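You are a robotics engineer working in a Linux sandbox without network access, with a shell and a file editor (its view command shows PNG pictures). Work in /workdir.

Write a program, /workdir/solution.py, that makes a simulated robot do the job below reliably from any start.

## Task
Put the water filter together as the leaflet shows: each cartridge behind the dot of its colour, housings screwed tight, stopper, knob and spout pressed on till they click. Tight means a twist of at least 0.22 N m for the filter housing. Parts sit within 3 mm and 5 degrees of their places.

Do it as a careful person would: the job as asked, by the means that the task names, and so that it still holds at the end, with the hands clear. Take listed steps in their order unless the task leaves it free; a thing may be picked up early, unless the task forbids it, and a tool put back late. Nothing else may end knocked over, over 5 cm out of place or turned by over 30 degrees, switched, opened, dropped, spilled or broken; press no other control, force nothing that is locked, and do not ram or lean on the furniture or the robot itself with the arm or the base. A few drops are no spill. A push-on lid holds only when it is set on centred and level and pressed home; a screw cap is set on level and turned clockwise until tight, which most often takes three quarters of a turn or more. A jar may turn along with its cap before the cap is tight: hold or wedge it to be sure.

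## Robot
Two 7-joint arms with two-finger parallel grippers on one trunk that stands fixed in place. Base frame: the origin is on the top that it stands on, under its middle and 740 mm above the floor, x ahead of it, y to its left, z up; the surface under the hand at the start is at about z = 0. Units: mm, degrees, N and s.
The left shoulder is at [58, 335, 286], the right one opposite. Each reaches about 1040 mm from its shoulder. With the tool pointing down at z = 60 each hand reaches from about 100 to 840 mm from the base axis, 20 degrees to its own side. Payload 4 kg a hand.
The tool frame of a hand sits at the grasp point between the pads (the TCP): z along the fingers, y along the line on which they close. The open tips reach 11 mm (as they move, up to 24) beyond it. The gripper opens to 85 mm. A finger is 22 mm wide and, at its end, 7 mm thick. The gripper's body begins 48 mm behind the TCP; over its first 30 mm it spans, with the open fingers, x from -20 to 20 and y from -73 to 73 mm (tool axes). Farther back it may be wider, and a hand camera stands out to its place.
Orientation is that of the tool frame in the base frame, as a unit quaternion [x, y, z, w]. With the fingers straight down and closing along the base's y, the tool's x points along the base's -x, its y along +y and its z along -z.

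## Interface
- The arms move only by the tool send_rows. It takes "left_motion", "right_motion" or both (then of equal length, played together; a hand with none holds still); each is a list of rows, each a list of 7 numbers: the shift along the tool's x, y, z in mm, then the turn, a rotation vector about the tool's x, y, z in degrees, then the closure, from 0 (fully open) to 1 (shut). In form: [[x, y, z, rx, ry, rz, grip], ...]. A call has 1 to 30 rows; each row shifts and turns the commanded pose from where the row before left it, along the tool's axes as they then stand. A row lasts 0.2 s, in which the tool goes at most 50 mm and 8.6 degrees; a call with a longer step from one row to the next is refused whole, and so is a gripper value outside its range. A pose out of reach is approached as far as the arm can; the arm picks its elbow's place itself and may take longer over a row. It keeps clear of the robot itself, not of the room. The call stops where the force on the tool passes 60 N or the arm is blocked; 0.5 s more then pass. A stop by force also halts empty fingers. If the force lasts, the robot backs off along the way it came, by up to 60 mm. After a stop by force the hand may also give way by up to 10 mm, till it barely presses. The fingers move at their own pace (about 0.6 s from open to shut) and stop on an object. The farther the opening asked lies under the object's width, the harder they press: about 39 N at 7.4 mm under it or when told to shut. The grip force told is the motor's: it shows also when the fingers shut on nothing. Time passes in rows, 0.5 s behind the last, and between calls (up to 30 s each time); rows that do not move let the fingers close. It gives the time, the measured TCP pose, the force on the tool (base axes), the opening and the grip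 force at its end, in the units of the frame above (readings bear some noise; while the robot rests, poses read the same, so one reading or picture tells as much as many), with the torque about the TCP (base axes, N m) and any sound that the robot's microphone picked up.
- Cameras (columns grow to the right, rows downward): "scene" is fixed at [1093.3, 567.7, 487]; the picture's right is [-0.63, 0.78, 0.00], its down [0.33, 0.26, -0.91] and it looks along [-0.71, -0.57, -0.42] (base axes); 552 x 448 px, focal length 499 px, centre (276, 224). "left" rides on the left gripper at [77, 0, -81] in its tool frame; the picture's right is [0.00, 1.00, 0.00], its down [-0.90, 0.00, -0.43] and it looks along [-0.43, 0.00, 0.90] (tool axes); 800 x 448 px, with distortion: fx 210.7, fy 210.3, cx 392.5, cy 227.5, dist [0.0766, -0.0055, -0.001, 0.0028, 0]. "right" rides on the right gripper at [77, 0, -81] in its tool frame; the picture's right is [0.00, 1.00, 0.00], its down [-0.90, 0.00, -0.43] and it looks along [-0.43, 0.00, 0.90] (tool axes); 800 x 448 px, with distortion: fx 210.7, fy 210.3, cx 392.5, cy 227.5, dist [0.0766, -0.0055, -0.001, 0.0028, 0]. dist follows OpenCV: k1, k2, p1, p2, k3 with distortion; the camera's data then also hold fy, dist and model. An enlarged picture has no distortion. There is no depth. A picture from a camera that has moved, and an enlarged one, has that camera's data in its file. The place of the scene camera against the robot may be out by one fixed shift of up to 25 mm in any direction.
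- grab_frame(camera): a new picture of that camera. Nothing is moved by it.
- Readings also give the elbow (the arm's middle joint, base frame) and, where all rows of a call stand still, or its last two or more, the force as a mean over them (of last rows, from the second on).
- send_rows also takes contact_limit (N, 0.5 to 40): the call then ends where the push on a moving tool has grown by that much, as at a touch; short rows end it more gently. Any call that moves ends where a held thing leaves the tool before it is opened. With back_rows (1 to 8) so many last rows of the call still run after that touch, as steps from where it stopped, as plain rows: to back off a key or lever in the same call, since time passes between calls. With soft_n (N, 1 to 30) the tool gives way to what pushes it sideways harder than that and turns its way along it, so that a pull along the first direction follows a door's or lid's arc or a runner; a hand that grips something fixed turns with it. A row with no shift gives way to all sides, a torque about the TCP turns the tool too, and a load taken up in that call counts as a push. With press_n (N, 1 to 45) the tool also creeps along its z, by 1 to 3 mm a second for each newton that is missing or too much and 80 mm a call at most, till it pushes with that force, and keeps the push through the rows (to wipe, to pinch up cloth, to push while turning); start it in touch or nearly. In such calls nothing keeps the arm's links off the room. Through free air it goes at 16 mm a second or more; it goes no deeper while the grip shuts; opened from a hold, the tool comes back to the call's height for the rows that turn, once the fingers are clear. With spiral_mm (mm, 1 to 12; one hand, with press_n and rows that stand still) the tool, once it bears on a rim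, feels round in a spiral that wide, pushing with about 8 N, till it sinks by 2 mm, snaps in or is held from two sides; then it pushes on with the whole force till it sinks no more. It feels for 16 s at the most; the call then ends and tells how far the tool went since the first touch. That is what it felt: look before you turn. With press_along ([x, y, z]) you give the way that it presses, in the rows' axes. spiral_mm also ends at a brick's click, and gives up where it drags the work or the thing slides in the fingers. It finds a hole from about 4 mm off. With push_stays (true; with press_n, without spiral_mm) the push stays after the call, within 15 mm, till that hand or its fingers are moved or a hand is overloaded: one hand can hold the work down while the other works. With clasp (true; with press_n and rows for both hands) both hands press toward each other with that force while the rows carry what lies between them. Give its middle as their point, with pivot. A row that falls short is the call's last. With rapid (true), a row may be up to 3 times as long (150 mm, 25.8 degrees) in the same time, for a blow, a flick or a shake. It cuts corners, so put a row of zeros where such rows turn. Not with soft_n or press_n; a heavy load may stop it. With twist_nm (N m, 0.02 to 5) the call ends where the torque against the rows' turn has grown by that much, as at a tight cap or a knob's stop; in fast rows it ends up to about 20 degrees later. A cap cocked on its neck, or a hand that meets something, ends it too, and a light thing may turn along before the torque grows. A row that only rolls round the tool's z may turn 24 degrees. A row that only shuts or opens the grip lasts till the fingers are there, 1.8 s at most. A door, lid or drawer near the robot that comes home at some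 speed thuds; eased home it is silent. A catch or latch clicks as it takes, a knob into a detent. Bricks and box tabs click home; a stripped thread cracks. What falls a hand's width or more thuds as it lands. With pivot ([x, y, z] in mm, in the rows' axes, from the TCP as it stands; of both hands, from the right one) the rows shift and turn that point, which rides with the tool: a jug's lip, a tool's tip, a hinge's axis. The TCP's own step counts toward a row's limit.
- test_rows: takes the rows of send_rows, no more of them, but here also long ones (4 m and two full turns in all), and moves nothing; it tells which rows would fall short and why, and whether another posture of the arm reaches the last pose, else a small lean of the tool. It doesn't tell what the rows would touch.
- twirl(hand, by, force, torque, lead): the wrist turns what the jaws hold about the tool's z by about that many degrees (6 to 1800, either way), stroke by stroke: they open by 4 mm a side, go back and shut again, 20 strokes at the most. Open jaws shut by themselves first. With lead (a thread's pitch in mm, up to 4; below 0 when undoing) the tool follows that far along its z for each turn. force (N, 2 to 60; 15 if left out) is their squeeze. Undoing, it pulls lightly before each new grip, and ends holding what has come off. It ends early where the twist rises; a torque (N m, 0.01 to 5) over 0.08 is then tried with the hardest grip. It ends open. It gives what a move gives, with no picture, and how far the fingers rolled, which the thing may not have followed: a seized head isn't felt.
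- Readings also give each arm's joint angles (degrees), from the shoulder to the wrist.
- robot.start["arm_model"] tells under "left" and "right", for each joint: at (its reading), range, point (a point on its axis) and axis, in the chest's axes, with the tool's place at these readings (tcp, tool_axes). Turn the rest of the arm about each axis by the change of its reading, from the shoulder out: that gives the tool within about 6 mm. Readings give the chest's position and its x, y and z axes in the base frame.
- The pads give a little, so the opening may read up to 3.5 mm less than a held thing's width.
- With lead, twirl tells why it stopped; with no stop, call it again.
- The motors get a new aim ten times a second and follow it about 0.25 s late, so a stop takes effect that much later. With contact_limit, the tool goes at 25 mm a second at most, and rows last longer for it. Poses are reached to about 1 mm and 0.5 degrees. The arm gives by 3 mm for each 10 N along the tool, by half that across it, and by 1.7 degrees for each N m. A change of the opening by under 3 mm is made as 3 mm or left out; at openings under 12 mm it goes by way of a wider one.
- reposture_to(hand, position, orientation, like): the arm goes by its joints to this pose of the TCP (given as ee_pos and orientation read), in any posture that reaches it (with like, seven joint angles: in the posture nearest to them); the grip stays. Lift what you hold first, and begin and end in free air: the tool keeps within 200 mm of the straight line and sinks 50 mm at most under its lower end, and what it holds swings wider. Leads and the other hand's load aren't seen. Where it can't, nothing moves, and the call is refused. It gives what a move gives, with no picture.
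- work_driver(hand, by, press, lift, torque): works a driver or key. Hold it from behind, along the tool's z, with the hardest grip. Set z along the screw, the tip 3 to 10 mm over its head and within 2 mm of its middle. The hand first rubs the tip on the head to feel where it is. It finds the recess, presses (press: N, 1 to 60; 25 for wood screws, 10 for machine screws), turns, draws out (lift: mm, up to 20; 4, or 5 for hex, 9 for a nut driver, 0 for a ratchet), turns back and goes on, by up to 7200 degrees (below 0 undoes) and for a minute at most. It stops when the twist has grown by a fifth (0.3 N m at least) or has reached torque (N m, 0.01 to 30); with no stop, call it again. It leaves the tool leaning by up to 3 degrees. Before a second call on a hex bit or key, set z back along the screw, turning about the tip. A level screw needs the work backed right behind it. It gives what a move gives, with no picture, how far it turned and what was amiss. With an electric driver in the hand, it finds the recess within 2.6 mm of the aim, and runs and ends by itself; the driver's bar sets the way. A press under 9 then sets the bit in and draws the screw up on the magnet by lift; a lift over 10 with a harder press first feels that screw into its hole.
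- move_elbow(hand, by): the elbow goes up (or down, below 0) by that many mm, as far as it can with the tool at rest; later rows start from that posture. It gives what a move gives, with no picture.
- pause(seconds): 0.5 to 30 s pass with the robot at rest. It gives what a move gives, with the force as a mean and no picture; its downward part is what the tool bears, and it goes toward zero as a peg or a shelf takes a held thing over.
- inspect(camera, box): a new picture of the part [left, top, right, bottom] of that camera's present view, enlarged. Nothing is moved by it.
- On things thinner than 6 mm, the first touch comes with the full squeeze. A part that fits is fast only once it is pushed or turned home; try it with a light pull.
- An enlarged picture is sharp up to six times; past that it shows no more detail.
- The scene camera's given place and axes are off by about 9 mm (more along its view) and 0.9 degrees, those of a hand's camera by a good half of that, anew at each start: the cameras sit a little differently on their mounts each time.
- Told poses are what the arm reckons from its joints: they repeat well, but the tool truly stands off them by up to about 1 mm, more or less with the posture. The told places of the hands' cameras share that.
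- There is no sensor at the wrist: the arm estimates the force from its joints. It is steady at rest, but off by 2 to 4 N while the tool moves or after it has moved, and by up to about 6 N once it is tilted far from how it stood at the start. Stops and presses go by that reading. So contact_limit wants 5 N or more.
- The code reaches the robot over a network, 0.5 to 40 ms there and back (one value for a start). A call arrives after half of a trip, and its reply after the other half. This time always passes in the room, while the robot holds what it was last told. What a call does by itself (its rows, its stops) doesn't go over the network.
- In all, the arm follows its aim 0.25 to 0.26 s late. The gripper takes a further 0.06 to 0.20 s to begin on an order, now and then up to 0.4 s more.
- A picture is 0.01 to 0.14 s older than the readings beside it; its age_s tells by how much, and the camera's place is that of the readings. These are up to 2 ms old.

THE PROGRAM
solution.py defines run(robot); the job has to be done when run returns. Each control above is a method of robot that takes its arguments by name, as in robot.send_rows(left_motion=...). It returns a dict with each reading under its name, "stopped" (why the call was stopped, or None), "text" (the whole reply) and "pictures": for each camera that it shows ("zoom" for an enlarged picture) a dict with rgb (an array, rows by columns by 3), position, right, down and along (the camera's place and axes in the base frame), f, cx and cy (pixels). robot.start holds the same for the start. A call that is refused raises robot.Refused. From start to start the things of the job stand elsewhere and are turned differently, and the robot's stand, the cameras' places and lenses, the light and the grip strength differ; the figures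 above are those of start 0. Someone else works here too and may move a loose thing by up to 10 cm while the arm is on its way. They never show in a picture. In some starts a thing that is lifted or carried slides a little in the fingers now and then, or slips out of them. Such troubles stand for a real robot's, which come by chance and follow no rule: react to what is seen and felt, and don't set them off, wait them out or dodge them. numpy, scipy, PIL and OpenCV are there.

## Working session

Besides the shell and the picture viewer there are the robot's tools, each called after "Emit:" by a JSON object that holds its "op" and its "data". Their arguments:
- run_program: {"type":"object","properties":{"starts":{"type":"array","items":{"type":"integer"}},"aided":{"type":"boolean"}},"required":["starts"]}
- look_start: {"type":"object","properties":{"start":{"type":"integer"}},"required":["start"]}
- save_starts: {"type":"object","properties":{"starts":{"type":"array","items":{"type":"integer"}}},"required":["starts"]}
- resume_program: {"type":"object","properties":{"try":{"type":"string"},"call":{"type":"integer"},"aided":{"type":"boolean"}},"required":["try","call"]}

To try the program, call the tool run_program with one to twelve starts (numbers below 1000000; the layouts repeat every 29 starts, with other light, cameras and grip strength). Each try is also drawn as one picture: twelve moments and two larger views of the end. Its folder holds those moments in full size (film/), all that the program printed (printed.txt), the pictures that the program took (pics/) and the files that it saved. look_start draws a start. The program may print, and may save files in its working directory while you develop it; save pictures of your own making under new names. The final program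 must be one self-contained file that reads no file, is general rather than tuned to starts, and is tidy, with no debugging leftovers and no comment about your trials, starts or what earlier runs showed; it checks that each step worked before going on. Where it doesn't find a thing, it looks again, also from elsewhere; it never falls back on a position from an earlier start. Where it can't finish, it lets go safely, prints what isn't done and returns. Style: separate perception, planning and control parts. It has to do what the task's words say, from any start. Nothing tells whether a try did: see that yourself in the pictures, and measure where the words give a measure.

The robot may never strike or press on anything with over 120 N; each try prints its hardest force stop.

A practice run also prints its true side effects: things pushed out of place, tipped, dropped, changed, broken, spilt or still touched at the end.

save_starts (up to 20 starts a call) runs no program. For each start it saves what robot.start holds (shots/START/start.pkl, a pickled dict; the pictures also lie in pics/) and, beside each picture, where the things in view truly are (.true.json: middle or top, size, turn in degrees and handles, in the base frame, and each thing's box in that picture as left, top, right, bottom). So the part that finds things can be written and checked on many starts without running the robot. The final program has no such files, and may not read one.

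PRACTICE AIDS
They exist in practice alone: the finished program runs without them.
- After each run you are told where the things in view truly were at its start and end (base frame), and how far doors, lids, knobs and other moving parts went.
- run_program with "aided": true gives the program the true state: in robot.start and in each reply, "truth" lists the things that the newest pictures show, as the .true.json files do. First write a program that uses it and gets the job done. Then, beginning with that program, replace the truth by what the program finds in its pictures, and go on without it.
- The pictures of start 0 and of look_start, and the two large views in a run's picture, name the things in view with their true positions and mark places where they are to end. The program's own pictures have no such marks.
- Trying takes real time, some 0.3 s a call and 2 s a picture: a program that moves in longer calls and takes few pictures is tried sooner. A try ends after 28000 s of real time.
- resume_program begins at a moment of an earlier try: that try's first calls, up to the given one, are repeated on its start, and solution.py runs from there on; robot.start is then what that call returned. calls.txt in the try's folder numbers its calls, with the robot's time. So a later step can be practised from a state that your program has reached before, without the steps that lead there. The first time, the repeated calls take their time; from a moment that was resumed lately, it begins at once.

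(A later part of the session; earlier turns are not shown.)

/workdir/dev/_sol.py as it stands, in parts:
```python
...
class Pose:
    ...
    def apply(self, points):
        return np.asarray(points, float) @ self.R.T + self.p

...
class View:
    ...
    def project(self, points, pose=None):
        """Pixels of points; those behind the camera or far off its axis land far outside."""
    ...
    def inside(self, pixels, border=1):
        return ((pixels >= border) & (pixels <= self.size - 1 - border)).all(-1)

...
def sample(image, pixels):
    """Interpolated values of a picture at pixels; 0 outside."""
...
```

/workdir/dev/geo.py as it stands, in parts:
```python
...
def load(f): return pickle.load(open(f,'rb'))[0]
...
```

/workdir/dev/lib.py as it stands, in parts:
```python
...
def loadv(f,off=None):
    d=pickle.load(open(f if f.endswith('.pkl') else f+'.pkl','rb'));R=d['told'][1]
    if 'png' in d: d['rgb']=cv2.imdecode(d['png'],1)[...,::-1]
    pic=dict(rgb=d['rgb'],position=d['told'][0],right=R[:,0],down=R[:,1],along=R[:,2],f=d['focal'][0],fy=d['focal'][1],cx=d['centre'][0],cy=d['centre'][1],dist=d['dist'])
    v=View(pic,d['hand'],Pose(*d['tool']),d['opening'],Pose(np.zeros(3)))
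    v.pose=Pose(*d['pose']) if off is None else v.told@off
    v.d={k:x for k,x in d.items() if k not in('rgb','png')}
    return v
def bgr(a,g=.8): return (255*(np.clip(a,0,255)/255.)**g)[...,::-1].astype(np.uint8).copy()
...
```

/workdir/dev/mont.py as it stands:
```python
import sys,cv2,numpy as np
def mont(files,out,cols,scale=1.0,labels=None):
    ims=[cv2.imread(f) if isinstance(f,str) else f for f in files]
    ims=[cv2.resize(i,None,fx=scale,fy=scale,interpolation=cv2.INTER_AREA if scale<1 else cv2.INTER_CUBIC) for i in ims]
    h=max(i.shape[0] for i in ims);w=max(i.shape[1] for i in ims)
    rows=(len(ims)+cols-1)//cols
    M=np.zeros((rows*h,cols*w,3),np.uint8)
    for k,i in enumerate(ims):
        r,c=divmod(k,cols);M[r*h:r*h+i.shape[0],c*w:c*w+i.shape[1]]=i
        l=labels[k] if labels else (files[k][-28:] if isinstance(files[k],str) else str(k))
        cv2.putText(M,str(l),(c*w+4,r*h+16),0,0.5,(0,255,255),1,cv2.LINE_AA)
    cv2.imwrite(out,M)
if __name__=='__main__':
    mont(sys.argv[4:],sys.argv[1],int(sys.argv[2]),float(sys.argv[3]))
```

Emit:
{"op": "run_program", "data": {"starts": [40,41,56,45,32,34,51,31,37,48,42,43], "aided": true}}

```text
start 40: the program crashed; ended at 4 s after 1 calls; force stops 0; side effects: none; picture: runs/012_start40/film.png
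truly, at the start (base frame, mm): sealing ring middle [722.0, 181.0, 19.0], turned 178.0 degrees; white cartridge middle [710.0, 81.0, 44.0], turned -170.0 degrees; sealing ring middle [644.0, 183.0, 19.0], turned 178.0 degrees; black cartridge middle [838.0, -46.0, 44.0], turned 31.0 degrees; sealing ring middle [566.0, 186.0, 19.0], turned 178.0 degrees; orange cartridge middle [817.0, 110.0, 44.0], turned -93.0 degrees; filter housing middle [322.0, 10.0, 27.0], turned -44.0 degrees; filter housing middle [300.0, -73.0, 62.0], turned 175.0 degrees; filter housing middle [199.0, -17.0, 62.0], turned 163.0 degrees; filter spout middle [334.0, 86.0, 21.0], turned 42.0 degrees; drain stopper middle [445.0, 100.0, 25.0], turned 180.0 degrees; tap knob middle [550.0, 75.0, 11.0], turned 64.0 degrees; filter leaflet middle [441.0, -235.0, 133.0], turned 176.0 degrees; small block middle [410.0, 100.0, 11.0], turned 180.0 degrees; ribbed board middle [644.0, 183.0, 9.0], turned 178.0 degrees
truly, at the end (base frame, mm): sealing ring middle [722.0, 181.0, 19.0], turned 178.0 degrees; white cartridge middle [710.0, 81.0, 44.0], turned -170.0 degrees; sealing ring middle [644.0, 183.0, 19.0], turned 178.0 degrees; black cartridge middle [838.0, -46.0, 44.0], turned 31.0 degrees; sealing ring middle [566.0, 186.0, 19.0], turned 178.0 degrees; orange cartridge middle [817.0, 110.0, 44.0], turned -93.0 degrees; filter housing middle [322.0, 10.0, 27.0], turned -44.0 degrees; filter housing middle [300.0, -73.0, 62.0], turned 175.0 degrees; filter housing middle [199.0, -17.0, 62.0], turned 163.0 degrees; filter spout middle [334.0, 86.0, 21.0], turned 42.0 degrees; drain stopper middle [445.0, 100.0, 25.0], turned 180.0 degrees; tap knob middle [550.0, 75.0, 11.0], turned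 64.0 degrees; filter leaflet middle [441.0, -235.0, 133.0], turned 176.0 degrees; small block middle [410.0, 100.0, 11.0], turned 180.0 degrees
Traceback (most recent call last):
  File "solution.py", line 826, in run
    e.calibrate(['right','left']);e.h='left'
    ~~~~~~~~~~~^^^^^^^^^^^^^^^^^^
  File "solution.py", line 762, in calibrate
    q,c=s.best(h,c,hand_spheres(85),10);used.append(heading(c[0].R[:,0])-180);s.travel(h,q)
        ~~~~~~^^^^^^^^^^^^^^^^^^^^^^^^^
  File "solution.py", line 753, in best
    if not out: raise Trouble('no posture')
                ^^^^^^^^^^^^^^^^^^^^^^^^^^^
<run_path>.Trouble: no posture

start 41: the program ran to its end; ended at 147 s after 113 calls; force stops 0; side effects: none; picture: runs/012_start41/film.png
truly, at the start (base frame, mm): sealing ring middle [719.0, 155.0, 19.0], turned -174.0 degrees; white cartridge middle [749.0, -56.0, 44.0], turned 154.0 degrees; sealing ring middle [641.0, 147.0, 19.0], turned -174.0 degrees; black cartridge middle [738.0, -150.0, 44.0], turned -41.0 degrees; sealing ring middle [563.0, 139.0, 19.0], turned -174.0 degrees; orange cartridge middle [881.0, -33.0, 44.0], turned -159.0 degrees; filter housing middle [322.0, 73.0, 62.0], turned -163.0 degrees; filter housing middle [248.0, -107.0, 62.0], turned 171.0 degrees; filter housing middle [228.0, 34.0, 62.0], turned -177.0 degrees; filter spout middle [332.0, 155.0, 19.0], turned 39.0 degrees; drain stopper middle [443.0, 194.0, 25.0], turned -163.0 degrees; tap knob middle [443.0, 87.0, 11.0], turned 36.0 degrees; filter leaflet middle [438.0, -273.0, 133.0], turned -178.0 degrees; small block middle [409.0, 183.0, 11.0], turned -163.0 degrees; ribbed board middle [641.0, 147.0, 9.0], turned -174.0 degrees
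truly, at the end (base frame, mm): sealing ring middle [719.0, 155.0, 19.0], turned -174.0 degrees; white cartridge middle [749.0, -56.0, 44.0], turned 154.0 degrees; sealing ring middle [641.0, 147.0, 19.0], turned -174.0 degrees; sealing ring middle [563.0, 139.0, 19.0], turned -174.0 degrees; orange cartridge middle [881.0, -33.0, 44.0], turned -159.0 degrees; filter housing middle [322.0, 73.0, 62.0], turned -163.0 degrees; filter housing middle [248.0, -107.0, 62.0], turned 171.0 degrees; filter housing middle [228.0, 34.0, 62.0], turned -177.0 degrees; filter spout middle [332.0, 155.0, 19.0], turned 39.0 degrees; drain stopper middle [443.0, 194.0, 25.0], turned -163.0 degrees; tap knob middle [443.0, 87.0, 11.0], turned 36.0 degrees; small block middle [409.0, 183.0, 11.0], turned -163.0 degrees; filter leaflet middle [438.0, -273.0, 133.0], turned -178.0 degrees
marks 5 marks 0 marks 4 marks 5 marks 5 marks 5 survey right -290 no posture
route right 4 1.34
marks 5 marks 0 marks 4 marks 5 marks 5 marks 4 survey left -290 no posture
base [500.88 -36.19   0.02] -179.88871917983838 {'left': (array([-1.33,  2.  ,  9.68]), array([-0.21,  0.09, -0.03])), 'right': (array([-0.93,  3.01,  7.42]), array([0.05, 0.71, 0.51]))}

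start 56: the program ran to its end; ended at 140 s after 112 calls; force stops 0; side effects: none; picture: runs/012_start56/film.png
truly, at the start (base frame, mm): sealing ring middle [719.0, 100.0, 19.0], turned 176.0 degrees; white cartridge middle [759.0, 8.0, 44.0], turned -171.0 degrees; sealing ring middle [642.0, 106.0, 19.0], turned 176.0 degrees; black cartridge middle [707.0, -88.0, 44.0], turned -177.0 degrees; sealing ring middle [564.0, 111.0, 19.0], turned 176.0 degrees; orange cartridge middle [801.0, -141.0, 44.0], turned -91.0 degrees; filter housing middle [314.0, 100.0, 62.0], turned -179.0 degrees; filter housing middle [255.0, -21.0, 62.0], turned 176.0 degrees; filter housing middle [125.0, -75.0, 62.0], turned 155.0 degrees; filter spout middle [366.0, 177.0, 19.0], turned 17.0 degrees; drain stopper middle [462.0, 183.0, 25.0], turned -179.0 degrees; tap knob middle [474.0, 70.0, 11.0], turned -158.0 degrees; filter leaflet middle [427.0, -250.0, 133.0], turned 173.0 degrees; small block middle [427.0, 182.0, 11.0], turned -179.0 degrees; ribbed board middle [642.0, 106.0, 9.0], turned 176.0 degrees
truly, at the end (base frame, mm): sealing ring middle [719.0, 100.0, 19.0], turned 176.0 degrees; white cartridge middle [759.0, 8.0, 44.0], turned -171.0 degrees; sealing ring middle [642.0, 106.0, 19.0], turned 176.0 degrees; black cartridge middle [707.0, -88.0, 44.0], turned -177.0 degrees; sealing ring middle [564.0, 111.0, 19.0], turned 176.0 degrees; orange cartridge middle [801.0, -141.0, 44.0], turned -91.0 degrees; filter housing middle [314.0, 100.0, 62.0], turned -179.0 degrees; filter housing middle [255.0, -21.0, 62.0], turned 176.0 degrees; filter housing middle [125.0, -75.0, 62.0], turned 155.0 degrees; filter spout middle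 [366.0, 177.0, 19.0], turned 17.0 degrees; drain stopper middle [462.0, 183.0, 25.0], turned -179.0 degrees; tap knob middle [474.0, 70.0, 11.0], turned -158.0 degrees; filter leaflet middle [427.0, -250.0, 133.0], turned 173.0 degrees
marks 5 marks 0 marks 4 marks 5 marks 5 marks 5 survey right -290 no posture
route right 4 1.03
marks 5 marks 0 marks 4 marks 4 marks 5 marks 5 survey left -290 no posture
base [500.06 -35.44   0.01] 179.96254743141378 {'left': (array([ 6.14,  1.79, -4.52]), array([0.21, 0.56, 0.36])), 'right': (array([ 2.97, -0.61, -2.34]), array([ 0.17, -0.34,  0.5 ]))}

start 45: the program ran to its end; ended at 169 s after 127 calls; force stops 0; side effects: none; picture: runs/012_start45/film.png
truly, at the start (base frame, mm): sealing ring middle [715.0, 132.0, 19.0], turned 177.0 degrees; white cartridge middle [686.0, 44.0, 44.0], turned 154.0 degrees; sealing ring middle [637.0, 136.0, 19.0], turned 177.0 degrees; black cartridge middle [655.0, -124.0, 44.0], turned 155.0 degrees; sealing ring middle [559.0, 141.0, 19.0], turned 177.0 degrees; orange cartridge middle [755.0, 30.0, 44.0], turned -148.0 degrees; filter housing middle [339.0, 104.0, 62.0], turned -164.0 degrees; filter housing middle [228.0, -59.0, 62.0], turned 174.0 degrees; filter housing middle [123.0, -69.0, 62.0], turned -174.0 degrees; filter spout middle [334.0, 201.0, 11.0], turned -174.0 degrees; drain stopper middle [462.0, 222.0, 25.0], turned -164.0 degrees; tap knob middle [428.0, 121.0, 11.0], turned 175.0 degrees; filter leaflet middle [368.0, -247.0, 133.0], turned 170.0 degrees; small block middle [428.0, 212.0, 11.0], turned -165.0 degrees
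truly, at the end (base frame, mm): sealing ring middle [715.0, 132.0, 19.0], turned 177.0 degrees; white cartridge middle [686.0, 44.0, 44.0], turned 154.0 degrees; sealing ring middle [637.0, 136.0, 19.0], turned 177.0 degrees; black cartridge middle [655.0, -124.0, 44.0], turned 155.0 degrees; sealing ring middle [559.0, 141.0, 19.0], turned 177.0 degrees; orange cartridge middle [755.0, 30.0, 44.0], turned -148.0 degrees; filter housing middle [339.0, 104.0, 62.0], turned -164.0 degrees; filter housing middle [228.0, -59.0, 62.0], turned 174.0 degrees; filter housing middle [123.0, -69.0, 62.0], turned -174.0 degrees; filter spout middle [334.0, 201.0, 11.0], turned -174.0 degrees; drain stopper middle [462.0, 222.0, 25.0], turned -164.0 degrees; filter leaflet middle [368.0, -247.0, 133.0], turned 170.0 degrees
marks 5 marks 0 marks 4 marks 5 marks 5 marks 5 route right 3 4.06
marks 5 marks 0 marks 4 marks 5 marks 5 marks 4 base [450.31 -35.67   0.02] 179.93212557349855 {'left': (array([ 5.32,  1.44, -4.  ]), array([-0.25,  0.69, -0.36])), 'right': (array([ 1.18, -7.22, -4.18]), array([ 0.3 , -0.1 ,  0.37]))}

start 32: the program crashed; ended at 3 s after 1 calls; force stops 0; side effects: none; picture: runs/012_start32/film.png
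truly, at the start (base frame, mm): sealing ring middle [428.0, 420.0, 19.0], turned -118.0 degrees; white cartridge middle [530.0, 323.0, 44.0], turned 69.0 degrees; sealing ring middle [391.0, 351.0, 19.0], turned -118.0 degrees; black cartridge middle [589.0, 262.0, 44.0], turned 54.0 degrees; sealing ring middle [355.0, 283.0, 19.0], turned -118.0 degrees; orange cartridge middle [578.0, 429.0, 44.0], turned 126.0 degrees; filter housing middle [113.0, -24.0, 62.0], turned -133.0 degrees; filter housing middle [229.0, -60.0, 62.0], turned -130.0 degrees; filter housing middle [116.0, -172.0, 27.0], turned -98.0 degrees; filter spout middle [124.0, 112.0, 73.0], turned -168.0 degrees; drain stopper middle [209.0, 130.0, 25.0], turned -168.0 degrees; tap knob middle [286.0, 200.0, 11.0], turned -136.0 degrees; filter leaflet middle [437.0, -133.0, 133.0], turned -129.0 degrees; ribbed board middle [391.0, 351.0, 9.0], turned -118.0 degrees; small block middle [174.0, 123.0, 11.0], turned -168.0 degrees
truly, at the end (base frame, mm): sealing ring middle [428.0, 420.0, 19.0], turned -118.0 degrees; white cartridge middle [530.0, 323.0, 44.0], turned 69.0 degrees; sealing ring middle [391.0, 351.0, 19.0], turned -118.0 degrees; black cartridge middle [589.0, 262.0, 44.0], turned 54.0 degrees; sealing ring middle [355.0, 283.0, 19.0], turned -118.0 degrees; orange cartridge middle [578.0, 429.0, 44.0], turned 126.0 degrees; filter housing middle [113.0, -24.0, 62.0], turned -133.0 degrees; filter housing middle [229.0, -60.0, 62.0], turned -130.0 degrees; filter housing middle [116.0, -172.0, 27.0], turned -98.0 degrees; filter spout middle [124.0, 112.0, 73.0], turned -168.0 degrees; drain stopper middle [209.0, 130.0, 25.0], turned -168.0 degrees; tap knob middle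 [286.0, 200.0, 11.0], turned -136.0 degrees; filter leaflet middle [437.0, -133.0, 133.0], turned -129.0 degrees; small block middle [174.0, 123.0, 11.0], turned -168.0 degrees
Traceback (most recent call last):
  File "solution.py", line 826, in run
    e.calibrate(['right','left']);e.h='left'
    ~~~~~~~~~~~^^^^^^^^^^^^^^^^^^
  File "solution.py", line 762, in calibrate
    q,c=s.best(h,c,hand_spheres(85),10);used.append(heading(c[0].R[:,0])-180);s.travel(h,q)
        ~~~~~~^^^^^^^^^^^^^^^^^^^^^^^^^
  File "solution.py", line 753, in best
    if not out: raise Trouble('no posture')
                ^^^^^^^^^^^^^^^^^^^^^^^^^^^
<run_path>.Trouble: no posture

start 34: the program crashed; ended at 4 s after 1 calls; force stops 0; side effects: none; picture: runs/012_start34/film.png
truly, at the start (base frame, mm): sealing ring middle [185.0, 353.0, 19.0], turned -91.0 degrees; white cartridge middle [279.0, 323.0, 44.0], turned -88.0 degrees; sealing ring middle [183.0, 275.0, 19.0], turned -91.0 degrees; black cartridge middle [355.0, 338.0, 44.0], turned 167.0 degrees; sealing ring middle [181.0, 197.0, 19.0], turned -91.0 degrees; orange cartridge middle [406.0, 394.0, 44.0], turned -10.0 degrees; filter housing middle [224.0, -179.0, 62.0], turned -67.0 degrees; filter housing middle [365.0, -139.0, 27.0], turned -128.0 degrees; filter housing middle [322.0, -291.0, 27.0], turned 97.0 degrees; filter spout middle [105.0, -72.0, 73.0], turned -113.0 degrees; drain stopper middle [139.0, 8.0, 25.0], turned -113.0 degrees; tap knob middle [221.0, 70.0, 11.0], turned 122.0 degrees; filter leaflet middle [545.0, -20.0, 133.0], turned -89.0 degrees; small block middle [126.0, -24.0, 11.0], turned -113.0 degrees; ribbed board middle [183.0, 275.0, 9.0], turned -91.0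 degrees
truly, at the end (base frame, mm): sealing ring middle [185.0, 353.0, 19.0], turned -91.0 degrees; white cartridge middle [279.0, 323.0, 44.0], turned -88.0 degrees; sealing ring middle [183.0, 275.0, 19.0], turned -91.0 degrees; black cartridge middle [355.0, 338.0, 44.0], turned 167.0 degrees; sealing ring middle [181.0, 197.0, 19.0], turned -91.0 degrees; orange cartridge middle [406.0, 394.0, 44.0], turned -10.0 degrees; filter housing middle [224.0, -179.0, 62.0], turned -67.0 degrees; filter housing middle [365.0, -139.0, 27.0], turned -128.0 degrees; filter housing middle [322.0, -291.0, 27.0], turned 97.0 degrees; filter spout middle [105.0, -72.0, 73.0], turned -113.0 degrees; drain stopper middle [139.0, 8.0, 25.0], turned -113.0 degrees; tap knob middle [221.0, 70.0, 11.0], turned 122.0 degrees; filter leaflet middle [545.0, -20.0, 133.0], turned -89.0 degrees; small block middle [126.0, -24.0, 11.0], turned -113.0 degrees; ribbed board middle [183.0, 275.0, 9.0], turned -91.0 degrees
Traceback (most recent call last):
  File "solution.py", line 826, in run
    e.calibrate(['right','left']);e.h='left'
    ~~~~~~~~~~~^^^^^^^^^^^^^^^^^^
  File "solution.py", line 762, in calibrate
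    q,c=s.best(h,c,hand_spheres(85),10);used.append(heading(c[0].R[:,0])-180);s.travel(h,q)
        ~~~~~~^^^^^^^^^^^^^^^^^^^^^^^^^
  File "solution.py", line 753, in best
    if not out: raise Trouble('no posture')
                ^^^^^^^^^^^^^^^^^^^^^^^^^^^
<run_path>.Trouble: no posture

start 51: the program ran to its end; ended at 140 s after 116 calls; force stops 0; side effects: none; picture: runs/012_start51/film.png
truly, at the start (base frame, mm): white cartridge middle [344.0, 186.0, 44.0], turned -105.0 degrees; sealing ring middle [156.0, 80.0, 19.0], turned -88.0 degrees; black cartridge middle [397.0, 119.0, 44.0], turned -105.0 degrees; sealing ring middle [159.0, 3.0, 19.0], turned -88.0 degrees; orange cartridge middle [238.0, 206.0, 44.0], turned -93.0 degrees; filter housing middle [196.0, -374.0, 62.0], turned -126.0 degrees; filter housing middle [319.0, -354.0, 62.0], turned -86.0 degrees; filter housing middle [320.0, -532.0, 27.0], turned 174.0 degrees; filter spout middle [88.0, -214.0, 73.0], turned -116.0 degrees; drain stopper middle [127.0, -136.0, 25.0], turned -116.0 degrees; tap knob middle [210.0, -150.0, 11.0], turned -85.0 degrees; filter leaflet middle [572.0, -113.0, 133.0], turned -101.0 degrees; small block middle [111.0, -167.0, 11.0], turned -116.0 degrees
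truly, at the end (base frame, mm): sealing ring middle [153.0, 158.0, 19.0], turned -88.0 degrees; white cartridge middle [344.0, 186.0, 44.0], turned -105.0 degrees; sealing ring middle [156.0, 80.0, 19.0], turned -88.0 degrees; black cartridge middle [397.0, 119.0, 44.0], turned -105.0 degrees; sealing ring middle [159.0, 3.0, 19.0], turned -88.0 degrees; orange cartridge middle [238.0, 206.0, 44.0], turned -93.0 degrees; filter housing middle [196.0, -374.0, 62.0], turned -126.0 degrees; filter housing middle [319.0, -354.0, 62.0], turned -86.0 degrees; filter housing middle [320.0, -532.0, 27.0], turned 174.0 degrees; filter spout middle [88.0, -214.0, 73.0], turned -116.0 degrees; drain stopper middle [127.0, -136.0, 25.0], turned -116.0 degrees; tap knob middle [210.0, -150.0, 11.0], turned -85.0 degrees; small block middle [111.0, -167.0, 11.0], turned -116.0 degrees
marks 5 marks 4 marks 4 marks 5 marks 5 marks 5 marks 5 marks 4 marks 4 marks 5 marks 5 marks 5 survey left 290 no posture
base [ 334.97 -101.02    0.01] -90.03972568509032 {'left': (array([ 1.54,  4.2 , 11.27]), array([0.01, 0.28, 0.09])), 'right': (array([ 6.22, -3.03, -3.  ]), array([-0.16,  0.19,  0.11]))}
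orange cartridge right no posture
white cartridge right no posture
  116 send l [87.7, -214.2, 235.7] F[0.0, 2.5, -0.1] Mz-0.11 w85.3/0.0   {'left hand out of reach, approached as far as the arm can': 'row 1 (row 1: the arm would meet the other arm; short by 20.0 mm and 0.0 degrees)'}
filter housing left no posture
filter housing left no posture

start 31: the program ran to its end; ended at 136 s after 112 calls; force stops 0; side effects: none; picture: runs/012_start31/film.png
truly, at the start (base frame, mm): sealing ring middle [731.0, 142.0, 19.0], turned 160.0 degrees; white cartridge middle [737.0, 19.0, 44.0], turned 142.0 degrees; sealing ring middle [658.0, 169.0, 19.0], turned 160.0 degrees; black cartridge middle [740.0, -94.0, 44.0], turned -162.0 degrees; sealing ring middle [584.0, 196.0, 19.0], turned 160.0 degrees; orange cartridge middle [893.0, -47.0, 44.0], turned 1.0 degrees; filter housing middle [256.0, 45.0, 62.0], turned 177.0 degrees; filter housing middle [265.0, -92.0, 62.0], turned -167.0 degrees; filter housing middle [139.0, -56.0, 27.0], turned -78.0 degrees; filter spout middle [352.0, 163.0, 73.0], turned -142.0 degrees; drain stopper middle [420.0, 217.0, 25.0], turned -142.0 degrees; tap knob middle [495.0, 133.0, 11.0], turned 170.0 degrees; filter leaflet middle [448.0, -263.0, 133.0], turned -179.0 degrees; small block middle [393.0, 196.0, 11.0], turned -142.0 degrees; ribbed board middle [658.0, 169.0, 9.0], turned 160.0 degrees
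truly, at the end (base frame, mm): sealing ring middle [731.0, 142.0, 19.0], turned 160.0 degrees; white cartridge middle [737.0, 19.0, 44.0], turned 142.0 degrees; sealing ring middle [658.0, 169.0, 19.0], turned 160.0 degrees; black cartridge middle [740.0, -94.0, 44.0], turned -162.0 degrees; sealing ring middle [584.0, 196.0, 19.0], turned 160.0 degrees; orange cartridge middle [893.0, -47.0, 44.0], turned 1.0 degrees; filter housing middle [256.0, 45.0, 62.0], turned 177.0 degrees; filter housing middle [265.0, -92.0, 62.0], turned -167.0 degrees; filter housing middle [139.0, -56.0, 27.0], turned -78.0 degrees; filter spout middle [352.0, 163.0, 73.0], turned -142.0 degrees; drain stopper middle [420.0, 217.0, 25.0], turned -142.0 degrees; tap knob middle [495.0, 133.0, 11.0], turned 170.0 degrees; filter leaflet middle [448.0, -263.0, 133.0], turned -179.0 degrees; small block middle [393.0, 196.0, 11.0], turned -142.0 degrees
marks 5 marks 0 marks 4 marks 5 marks 5 marks 5 survey right -290 no posture
route right 4 1.46
marks 5 marks 0 marks 4 marks 5 marks 5 marks 5 survey left -290 no posture
base [500.13 -35.67   0.02] 179.97660672076395 {'left': (array([2.67, 0.42, 3.62]), array([-0.27,  0.7 , -0.21])), 'right': (array([ 2.84, -0.67, 11.  ]), array([ 0.32, -0.17, -0.07]))}

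start 37: the program ran to its end; ended at 118 s after 107 calls; force stops 0; side effects: none; picture: runs/012_start37/film.png
truly, at the start (base frame, mm): sealing ring middle [709.0, 148.0, 19.0], turned 176.0 degrees; white cartridge middle [788.0, -49.0, 44.0], turned 177.0 degrees; sealing ring middle [631.0, 154.0, 19.0], turned 176.0 degrees; black cartridge middle [714.0, -59.0, 44.0], turned -171.0 degrees; sealing ring middle [554.0, 159.0, 19.0], turned 176.0 degrees; orange cartridge middle [733.0, -119.0, 44.0], turned 152.0 degrees; filter housing middle [274.0, 7.0, 62.0], turned 171.0 degrees; filter housing middle [292.0, -111.0, 62.0], turned -175.0 degrees; filter housing middle [147.0, -68.0, 27.0], turned -118.0 degrees; filter spout middle [318.0, 129.0, 73.0], turned 173.0 degrees; drain stopper middle [404.0, 118.0, 25.0], turned 173.0 degrees; tap knob middle [476.0, 63.0, 11.0], turned -175.0 degrees; filter leaflet middle [505.0, -287.0, 133.0], turned 173.0 degrees; small block middle [370.0, 122.0, 11.0], turned 173.0 degrees; ribbed board middle [631.0, 154.0, 9.0], turned 176.0 degrees
truly, at the end (base frame, mm): sealing ring middle [709.0, 148.0, 19.0], turned 176.0 degrees; white cartridge middle [788.0, -49.0, 44.0], turned 177.0 degrees; sealing ring middle [631.0, 154.0, 19.0], turned 176.0 degrees; black cartridge middle [714.0, -59.0, 44.0], turned -171.0 degrees; sealing ring middle [554.0, 159.0, 19.0], turned 176.0 degrees; orange cartridge middle [733.0, -119.0, 44.0], turned 152.0 degrees; filter housing middle [274.0, 7.0, 62.0], turned 171.0 degrees; filter housing middle [292.0, -111.0, 62.0], turned -175.0 degrees; filter housing middle [147.0, -68.0, 27.0], turned -118.0 degrees; filter spout middle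 [318.0, 129.0, 73.0], turned 173.0 degrees; drain stopper middle [404.0, 118.0, 25.0], turned 173.0 degrees; tap knob middle [476.0, 63.0, 11.0], turned -175.0 degrees; small block middle [370.0, 122.0, 11.0], turned 173.0 degrees; filter leaflet middle [505.0, -287.0, 133.0], turned 173.0 degrees
marks 5 marks 0 marks 4 marks 5 marks 5 marks 5 survey right -290 no posture
route right 4 1.63
marks 5 marks 0 marks 4 marks 5 marks 5 marks 5 survey left -290 no posture
base [499.77 -35.22   0.  ] 179.94176644212865 {'left': (array([-4.15,  6.01, 13.28]), array([ 0.3 ,  0.11, -0.2 ])), 'right': (array([1.81, 1.99, 6.36]), array([-0.01,  0.13, -0.31]))}

start 48: the program crashed; ended at 4 s after 1 calls; force stops 0; side effects: none; picture: runs/012_start48/film.png
truly, at the start (base frame, mm): sealing ring middle [440.0, 383.0, 19.0], turned -160.0 degrees; white cartridge middle [542.0, 278.0, 44.0], turned -160.0 degrees; sealing ring middle [367.0, 357.0, 19.0], turned -160.0 degrees; black cartridge middle [585.0, 205.0, 44.0], turned -158.0 degrees; sealing ring middle [293.0, 331.0, 19.0], turned -160.0 degrees; orange cartridge middle [604.0, 386.0, 44.0], turned 40.0 degrees; filter housing middle [109.0, -36.0, 62.0], turned -149.0 degrees; filter housing middle [270.0, -77.0, 62.0], turned -132.0 degrees; filter housing middle [95.0, -200.0, 27.0], turned -30.0 degrees; filter spout middle [123.0, 116.0, 73.0], turned -169.0 degrees; drain stopper middle [209.0, 132.0, 25.0], turned -169.0 degrees; tap knob middle [277.0, 168.0, 11.0], turned -132.0 degrees; filter leaflet middle [470.0, -156.0, 133.0], turned -139.0 degrees; ribbed board middle [367.0, 357.0, 9.0], turned -160.0 degrees; small block middle [174.0, 126.0, 11.0], turned -169.0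 degrees
truly, at the end (base frame, mm): sealing ring middle [440.0, 383.0, 19.0], turned -160.0 degrees; white cartridge middle [542.0, 278.0, 44.0], turned -160.0 degrees; sealing ring middle [367.0, 357.0, 19.0], turned -160.0 degrees; black cartridge middle [585.0, 205.0, 44.0], turned -158.0 degrees; sealing ring middle [293.0, 331.0, 19.0], turned -160.0 degrees; orange cartridge middle [604.0, 386.0, 44.0], turned 40.0 degrees; filter housing middle [109.0, -36.0, 62.0], turned -149.0 degrees; filter housing middle [270.0, -77.0, 62.0], turned -132.0 degrees; filter housing middle [95.0, -200.0, 27.0], turned -30.0 degrees; filter spout middle [123.0, 116.0, 73.0], turned -169.0 degrees; drain stopper middle [209.0, 132.0, 25.0], turned -169.0 degrees; tap knob middle [277.0, 168.0, 11.0], turned -132.0 degrees; filter leaflet middle [470.0, -156.0, 133.0], turned -139.0 degrees; small block middle [174.0, 126.0, 11.0], turned -169.0 degrees
Traceback (most recent call last):
  File "solution.py", line 826, in run
    e.calibrate(['right','left']);e.h='left'
    ~~~~~~~~~~~^^^^^^^^^^^^^^^^^^
  File "solution.py", line 762, in calibrate
    q,c=s.best(h,c,hand_spheres(85),10);used.append(heading(c[0].R[:,0])-180);s.travel(h,q)
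        ~~~~~~^^^^^^^^^^^^^^^^^^^^^^^^^
  File "solution.py", line 753, in best
    if not out: raise Trouble('no posture')
                ^^^^^^^^^^^^^^^^^^^^^^^^^^^
<run_path>.Trouble: no posture

start 42: the program ran to its end; ended at 123 s after 111 calls; force stops 0; side effects: none; picture: runs/012_start42/film.png
truly, at the start (base frame, mm): sealing ring middle [180.0, 218.0, 19.0], turned -81.0 degrees; white cartridge middle [313.0, 242.0, 44.0], turned -109.0 degrees; sealing ring middle [192.0, 140.0, 19.0], turned -81.0 degrees; black cartridge middle [397.0, 207.0, 44.0], turned -73.0 degrees; sealing ring middle [204.0, 63.0, 19.0], turned -81.0 degrees; orange cartridge middle [317.0, 313.0, 44.0], turned -122.0 degrees; filter housing middle [304.0, -235.0, 62.0], turned -79.0 degrees; filter housing middle [389.0, -243.0, 27.0], turned 92.0 degrees; filter housing middle [274.0, -379.0, 27.0], turned 30.0 degrees; filter spout middle [128.0, -169.0, 73.0], turned -76.0 degrees; drain stopper middle [107.0, -84.0, 25.0], turned -76.0 degrees; tap knob middle [230.0, -62.0, 11.0], turned -106.0 degrees; filter leaflet middle [533.0, -128.0, 133.0], turned -91.0 degrees; ribbed board middle [192.0, 140.0, 9.0], turned -81.0 degrees; small block middle [115.0, -118.0, 11.0], turned -76.0 degrees
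truly, at the end (base frame, mm): sealing ring middle [180.0, 218.0, 19.0], turned -81.0 degrees; white cartridge middle [313.0, 242.0, 44.0], turned -109.0 degrees; sealing ring middle [192.0, 140.0, 19.0], turned -81.0 degrees; black cartridge middle [397.0, 207.0, 44.0], turned -73.0 degrees; sealing ring middle [204.0, 63.0, 19.0], turned -81.0 degrees; orange cartridge middle [317.0, 313.0, 44.0], turned -122.0 degrees; filter housing middle [304.0, -235.0, 62.0], turned -79.0 degrees; filter housing middle [389.0, -243.0, 27.0], turned 92.0 degrees; filter housing middle [274.0, -379.0, 27.0], turned 30.0 degrees; filter spout middle [128.0, -169.0, 73.0], turned -76.0 degrees; drain stopper middle [107.0, -84.0, 25.0], turned -76.0 degrees; tap knob middle [230.0, -62.0, 11.0], turned -106.0 degrees; filter leaflet middle [533.0, -128.0, 133.0], turned -91.0 degrees; small block middle [115.0, -118.0, 11.0], turned -76.0 degrees
marks 4 marks 5 marks 5 marks 3 marks 5 marks 4 survey right -290 no posture
marks 5 marks 5 marks 4 marks 5 marks 5 marks 4 survey left 290 no posture
base [335.33   0.35   0.04] -90.012032123702 {'left': (array([ 0.92, -5.06, -2.34]), array([-0.56, -0.2 , -0.23])), 'right': (array([ 1.75, -3.74, 13.17]), array([ 0.21,  0.24, -0.19]))}
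sealing ring right no posture

start 43: the program ran to its end; ended at 117 s after 107 calls; force stops 0; side effects: none; picture: runs/012_start43/film.png
truly, at the start (base frame, mm): sealing ring middle [731.0, 168.0, 19.0], turned -173.0 degrees; white cartridge middle [722.0, -31.0, 44.0], turned 170.0 degrees; sealing ring middle [654.0, 158.0, 19.0], turned -173.0 degrees; black cartridge middle [753.0, -134.0, 44.0], turned -165.0 degrees; sealing ring middle [576.0, 149.0, 19.0], turned -173.0 degrees; orange cartridge middle [833.0, -3.0, 44.0], turned -161.0 degrees; filter housing middle [223.0, 18.0, 62.0], turned -148.0 degrees; filter housing middle [234.0, -150.0, 62.0], turned -175.0 degrees; filter housing middle [77.0, -127.0, 27.0], turned 55.0 degrees; filter spout middle [405.0, 181.0, 73.0], turned -178.0 degrees; drain stopper middle [492.0, 184.0, 25.0], turned -178.0 degrees; tap knob middle [439.0, 100.0, 11.0], turned 149.0 degrees; small block middle [457.0, 183.0, 11.0], turned -178.0 degrees; ribbed board middle [654.0, 158.0, 9.0], turned -173.0 degrees; filter leaflet middle [498.0, -300.0, 133.0], turned 176.0 degrees
truly, at the end (base frame, mm): sealing ring middle [731.0, 168.0, 19.0], turned -173.0 degrees; white cartridge middle [722.0, -31.0, 44.0], turned 170.0 degrees; sealing ring middle [654.0, 158.0, 19.0], turned -173.0 degrees; black cartridge middle [753.0, -134.0, 44.0], turned -165.0 degrees; sealing ring middle [576.0, 149.0, 19.0], turned -173.0 degrees; orange cartridge middle [833.0, -3.0, 44.0], turned -161.0 degrees; filter housing middle [223.0, 18.0, 62.0], turned -148.0 degrees; filter housing middle [234.0, -150.0, 62.0], turned -175.0 degrees; filter housing middle [77.0, -127.0, 27.0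], turned 55.0 degrees; filter spout middle [405.0, 181.0, 73.0], turned -178.0 degrees; drain stopper middle [492.0, 184.0, 25.0], turned -178.0 degrees; tap knob middle [439.0, 100.0, 11.0], turned 149.0 degrees
marks 5 marks 0 marks 4 marks 5 marks 5 marks 5 survey right -290 no posture
route right 4 1.25
marks 5 marks 0 marks 4 marks 5 marks 5 marks 5 survey left -290 no posture
base [500.31 -34.9    0.01] 179.81050770988517 {'left': (array([ 4.22, -1.07, -2.87]), array([-0.27, -0.32,  0.51])), 'right': (array([-6.1 , -1.64,  2.1 ]), array([ 0.23, -0.33,  0.44]))}
```

```bash
cd /workdir; cat > dev/t6.py <<'E'
import sys;sys.path.insert(0,'dev')
from lib import *
import os
for d in sorted(glob.glob('runs/012_*')):
    if not os.path.exists(d+'/world.pkl'): continue
    W=pickle.load(open(d+'/world.pkl','rb'));B=Pose(*W['base']);print(d)
    for f in sorted(glob.glob(d+'/wide*.pkl'))[::2]+sorted(glob.glob(d+'/cal*.pkl'))[:1]:
        v=loadv(f)
        def c(P):
            px=v.project(np.array([P],float))
            return '%3d %3d %3d'%tuple(sample(v.rgb,px)[0]) if v.inside(px)[0] and sample(v.free,px)[0]>.5 else '     -     '
        T=W['T'];g=lambda n,dd,k=0:c(np.array(T[n][k]['centre'])+dd) if n in T else '-'
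        print('  ',f[-9:-4],v.hand[0],'deck',c(B.apply([20,-25,30])),'|or',g('orange cartridge',[0,0,10]),'|wh',g('white cartridge',[0,0,10]),'|bl',g('black cartridge',[0,0,10]),'|knob',g('tap knob',[0,0,10]),'|stop',g('drain stopper',[0,0,12]),'|wood',g('small block',[0,0,11]),'|hous',g('filter housing',[0,0,20]),'|tab',c(B.apply([0,-280,0])))
E
python3 dev/t6.py; python3 - <<'E'
import sys;sys.path.insert(0,'/workdir/dev')
from lib import *
fs=[f'/workdir/runs/012_start{s}/wide{k}.pkl' for s,k in((41,0),(41,2),(56,1),(45,2),(51,3),(42,2))]
mont([bgr(loadv(f).rgb,1) for f in fs],'/workdir/dev/o/m.png',2,0.8,[f[-20:] for f in fs])
E
```

```text
runs/012_start31
   wide0 r deck 233 236 240 |or 195 119  60 |wh 215 214 217 |bl  36  37  36 |knob  89  88  87 |stop 205  85  75 |wood 174 137  90 |hous      -      |tab  98 100  97
   wide2 r deck 254 253 253 |or      -      |wh      -      |bl  44  43  44 |knob  56  55  50 |stop      -      |wood      -      |hous 112 178 245 |tab      -     
   wide4 l deck 244 249 246 |or      -      |wh 217 221 214 |bl      -      |knob 124 126 121 |stop 226 103  89 |wood 201 168 111 |hous      -      |tab 131 137 130
   /cal0 r deck 225 228 229 |or      -      |wh      -      |bl      -      |knob  79  79  77 |stop 208  97  89 |wood 154 115  75 |hous      -      |tab  85  87  85
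runs/012_start37
   wide0 r deck 192 192 183 |or 119  56  21 |wh 160 158 145 |bl  25  25  22 |knob  69  67  62 |stop 191 121 111 |wood 151 115  74 |hous      -      |tab  71  70  64
   wide2 r deck 195 195 187 |or 154  81  36 |wh      -      |bl  30  29  26 |knob  33  31  27 |stop 179  52  40 |wood 149 109  62 |hous  65 102 155 |tab      -     
   wide4 l deck 217 215 206 |or      -      |wh      -      |bl      -      |knob 133 127 119 |stop 203 114 103 |wood 152 109  69 |hous      -      |tab  98  96  89
   /cal0 r deck 171 173 162 |or      -      |wh      -      |bl      -      |knob  50  47  44 |stop 169  89  80 |wood 129  94  59 |hous      -      |tab  55  54  49
runs/012_start41
   wide0 r deck 246 239 226 |or 203 109  50 |wh 219 210 195 |bl      -      |knob 139 132 122 |stop 220  88  74 |wood 186 134  82 |hous  84 121 175 |tab  96  92  82
   wide2 r deck 232 226 214 |or      -      |wh 217 208 194 |bl  33  31  28 |knob  48  43  37 |stop      -      |wood 169 115  65 |hous  22  64 128 |tab      -     
   wide4 l deck 214 218 212 |or      -      |wh      -      |bl      -      |knob 135 135 129 |stop 193  79  66 |wood 168 131  83 |hous  80  99 136 |tab 103 103  98
   /cal0 r deck 204 197 184 |or      -      |wh      -      |bl      -      |knob  87  82  74 |stop 169  46  36 |wood 140  96  56 |hous   2  13  38 |tab  67  64  57
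runs/012_start42
   wide0 r deck 239 243 243 |or      -      |wh 217 221 218 |bl  32  34  33 |knob 104 108 109 |stop 233 164 161 |wood 193 163 122 |hous  38  78 147 |tab  61  64  67
   wide2 r deck      -      |or      -      |wh      -      |bl      -      |knob      -      |stop      -      |wood 173 137  90 |hous  96 145 202 |tab      -     
   wide4 l deck 225 225 223 |or      -      |wh      -      |bl  22  22  21 |knob 144 146 146 |stop 212  98  90 |wood 182 147 103 |hous      -      |tab  38  39  38
   /cal0 r deck 206 210 210 |or      -      |wh      -      |bl      -      |knob  90  92  93 |stop      -      |wood      -      |hous  33  58  98 |tab  57  61  61
runs/012_start43
   wide0 r deck 255 255 254 |or 211 109  50 |wh 243 236 223 |bl      -      |knob 159 152 144 |stop 243  91  79 |wood 190 134  83 |hous      -      |tab  97  93  87
   wide2 r deck 255 255 255 |or      -      |wh      -      |bl  43  41  37 |knob  54  50  46 |stop 236  61  46 |wood 176 120  68 |hous  92 153 232 |tab      -     
   wide4 l deck 196 188 178 |or      -      |wh      -      |bl      -      |knob 111 103  95 |stop 177  69  60 |wood 140 100  61 |hous      -      |tab  82  76  72
   /cal0 r deck 239 234 223 |or      -      |wh      -      |bl      -      |knob 112 108 103 |stop  74   6   3 |wood 126  85  51 |hous      -      |tab  64  61  56
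runs/012_start45
   wide0 r deck 239 238 232 |or 172  89  40 |wh 223 219 213 |bl      -      |knob 110 109 109 |stop 199  65  55 |wood 170 122  78 |hous 177 202 236 |tab 182 141  87
   wide2 r deck      -      |or 222 149  71 |wh 236 233 227 |bl      -      |knob      -      |stop      -      |wood      -      |hous      -      |tab      -     
   wide4 l deck 254 255 254 |or 203 106  49 |wh 254 254 245 |bl      -      |knob 127 124 121 |stop 254  87  73 |wood 227 173 108 |hous 192 223 255 |tab 243 196 124
   wide6 l deck      -      |or 255 186  86 |wh 254 254 252 |bl  44  42  38 |knob      -      |stop      -      |wood      -      |hous      -      |tab      -     
   /cal0 r deck 225 221 216 |or      -      |wh      -      |bl      -      |knob 117 116 115 |stop 131  66  43 |wood 140 100  60 |hous 161 180 210 |tab 168 127  76
runs/012_start51
   wide0 r deck 231 223 210 |or 189  97  42 |wh 203 194 178 |bl  24  22  16 |knob  91  87  78 |stop 168  56  44 |wood 106  69  36 |hous      -      |tab  64  61  52
   wide2 r deck      -      |or 215 123  53 |wh 233 224 210 |bl  34  31  25 |knob      -      |stop      -      |wood      -      |hous      -      |tab      -     
   wide4 l deck 214 216 200 |or      -      |wh 192 188 169 |bl  20  20  15 |knob  97  97  86 |stop 209 136 120 |wood 137  99  57 |hous  15  40  72 |tab  79  81  71
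   wide6 l deck 199 196 185 |or 110  52  11 |wh  38  38  29 |bl      -      |knob  89  88  80 |stop 147  51  42 |wood 154  66  41 |hous      -      |tab  66  66  58
   /cal0 r deck 202 194 180 |or      -      |wh      -      |bl      -      |knob  82  77  69 |stop 111  38  19 |wood  84  54  25 |hous      -      |tab  52  50  42
runs/012_start56
   wide0 r deck 230 214 205 |or 159  73  30 |wh 210 190 178 |bl  32  27  25 |knob  98  87  83 |stop 209  87  77 |wood 172 121  75 |hous      -      |tab  88  81  75
   wide2 r deck 213 196 187 |or 175  89  40 |wh      -      |bl  33  29  29 |knob  39  32  28 |stop 181  48  35 |wood 151  99  57 |hous  98 133 181 |tab      -     
   wide4 l deck 215 205 193 |or      -      |wh      -      |bl      -      |knob 137 129 121 |stop 199  85  74 |wood 170 125  78 |hous  97 113 147 |tab 106 100  94
   /cal0 r deck 232 213 201 |or      -      |wh      -      |bl      -      |knob  95  84  81 |stop 197  66  56 |wood 156 103  64 |hous      -      |tab  79  72  66
```

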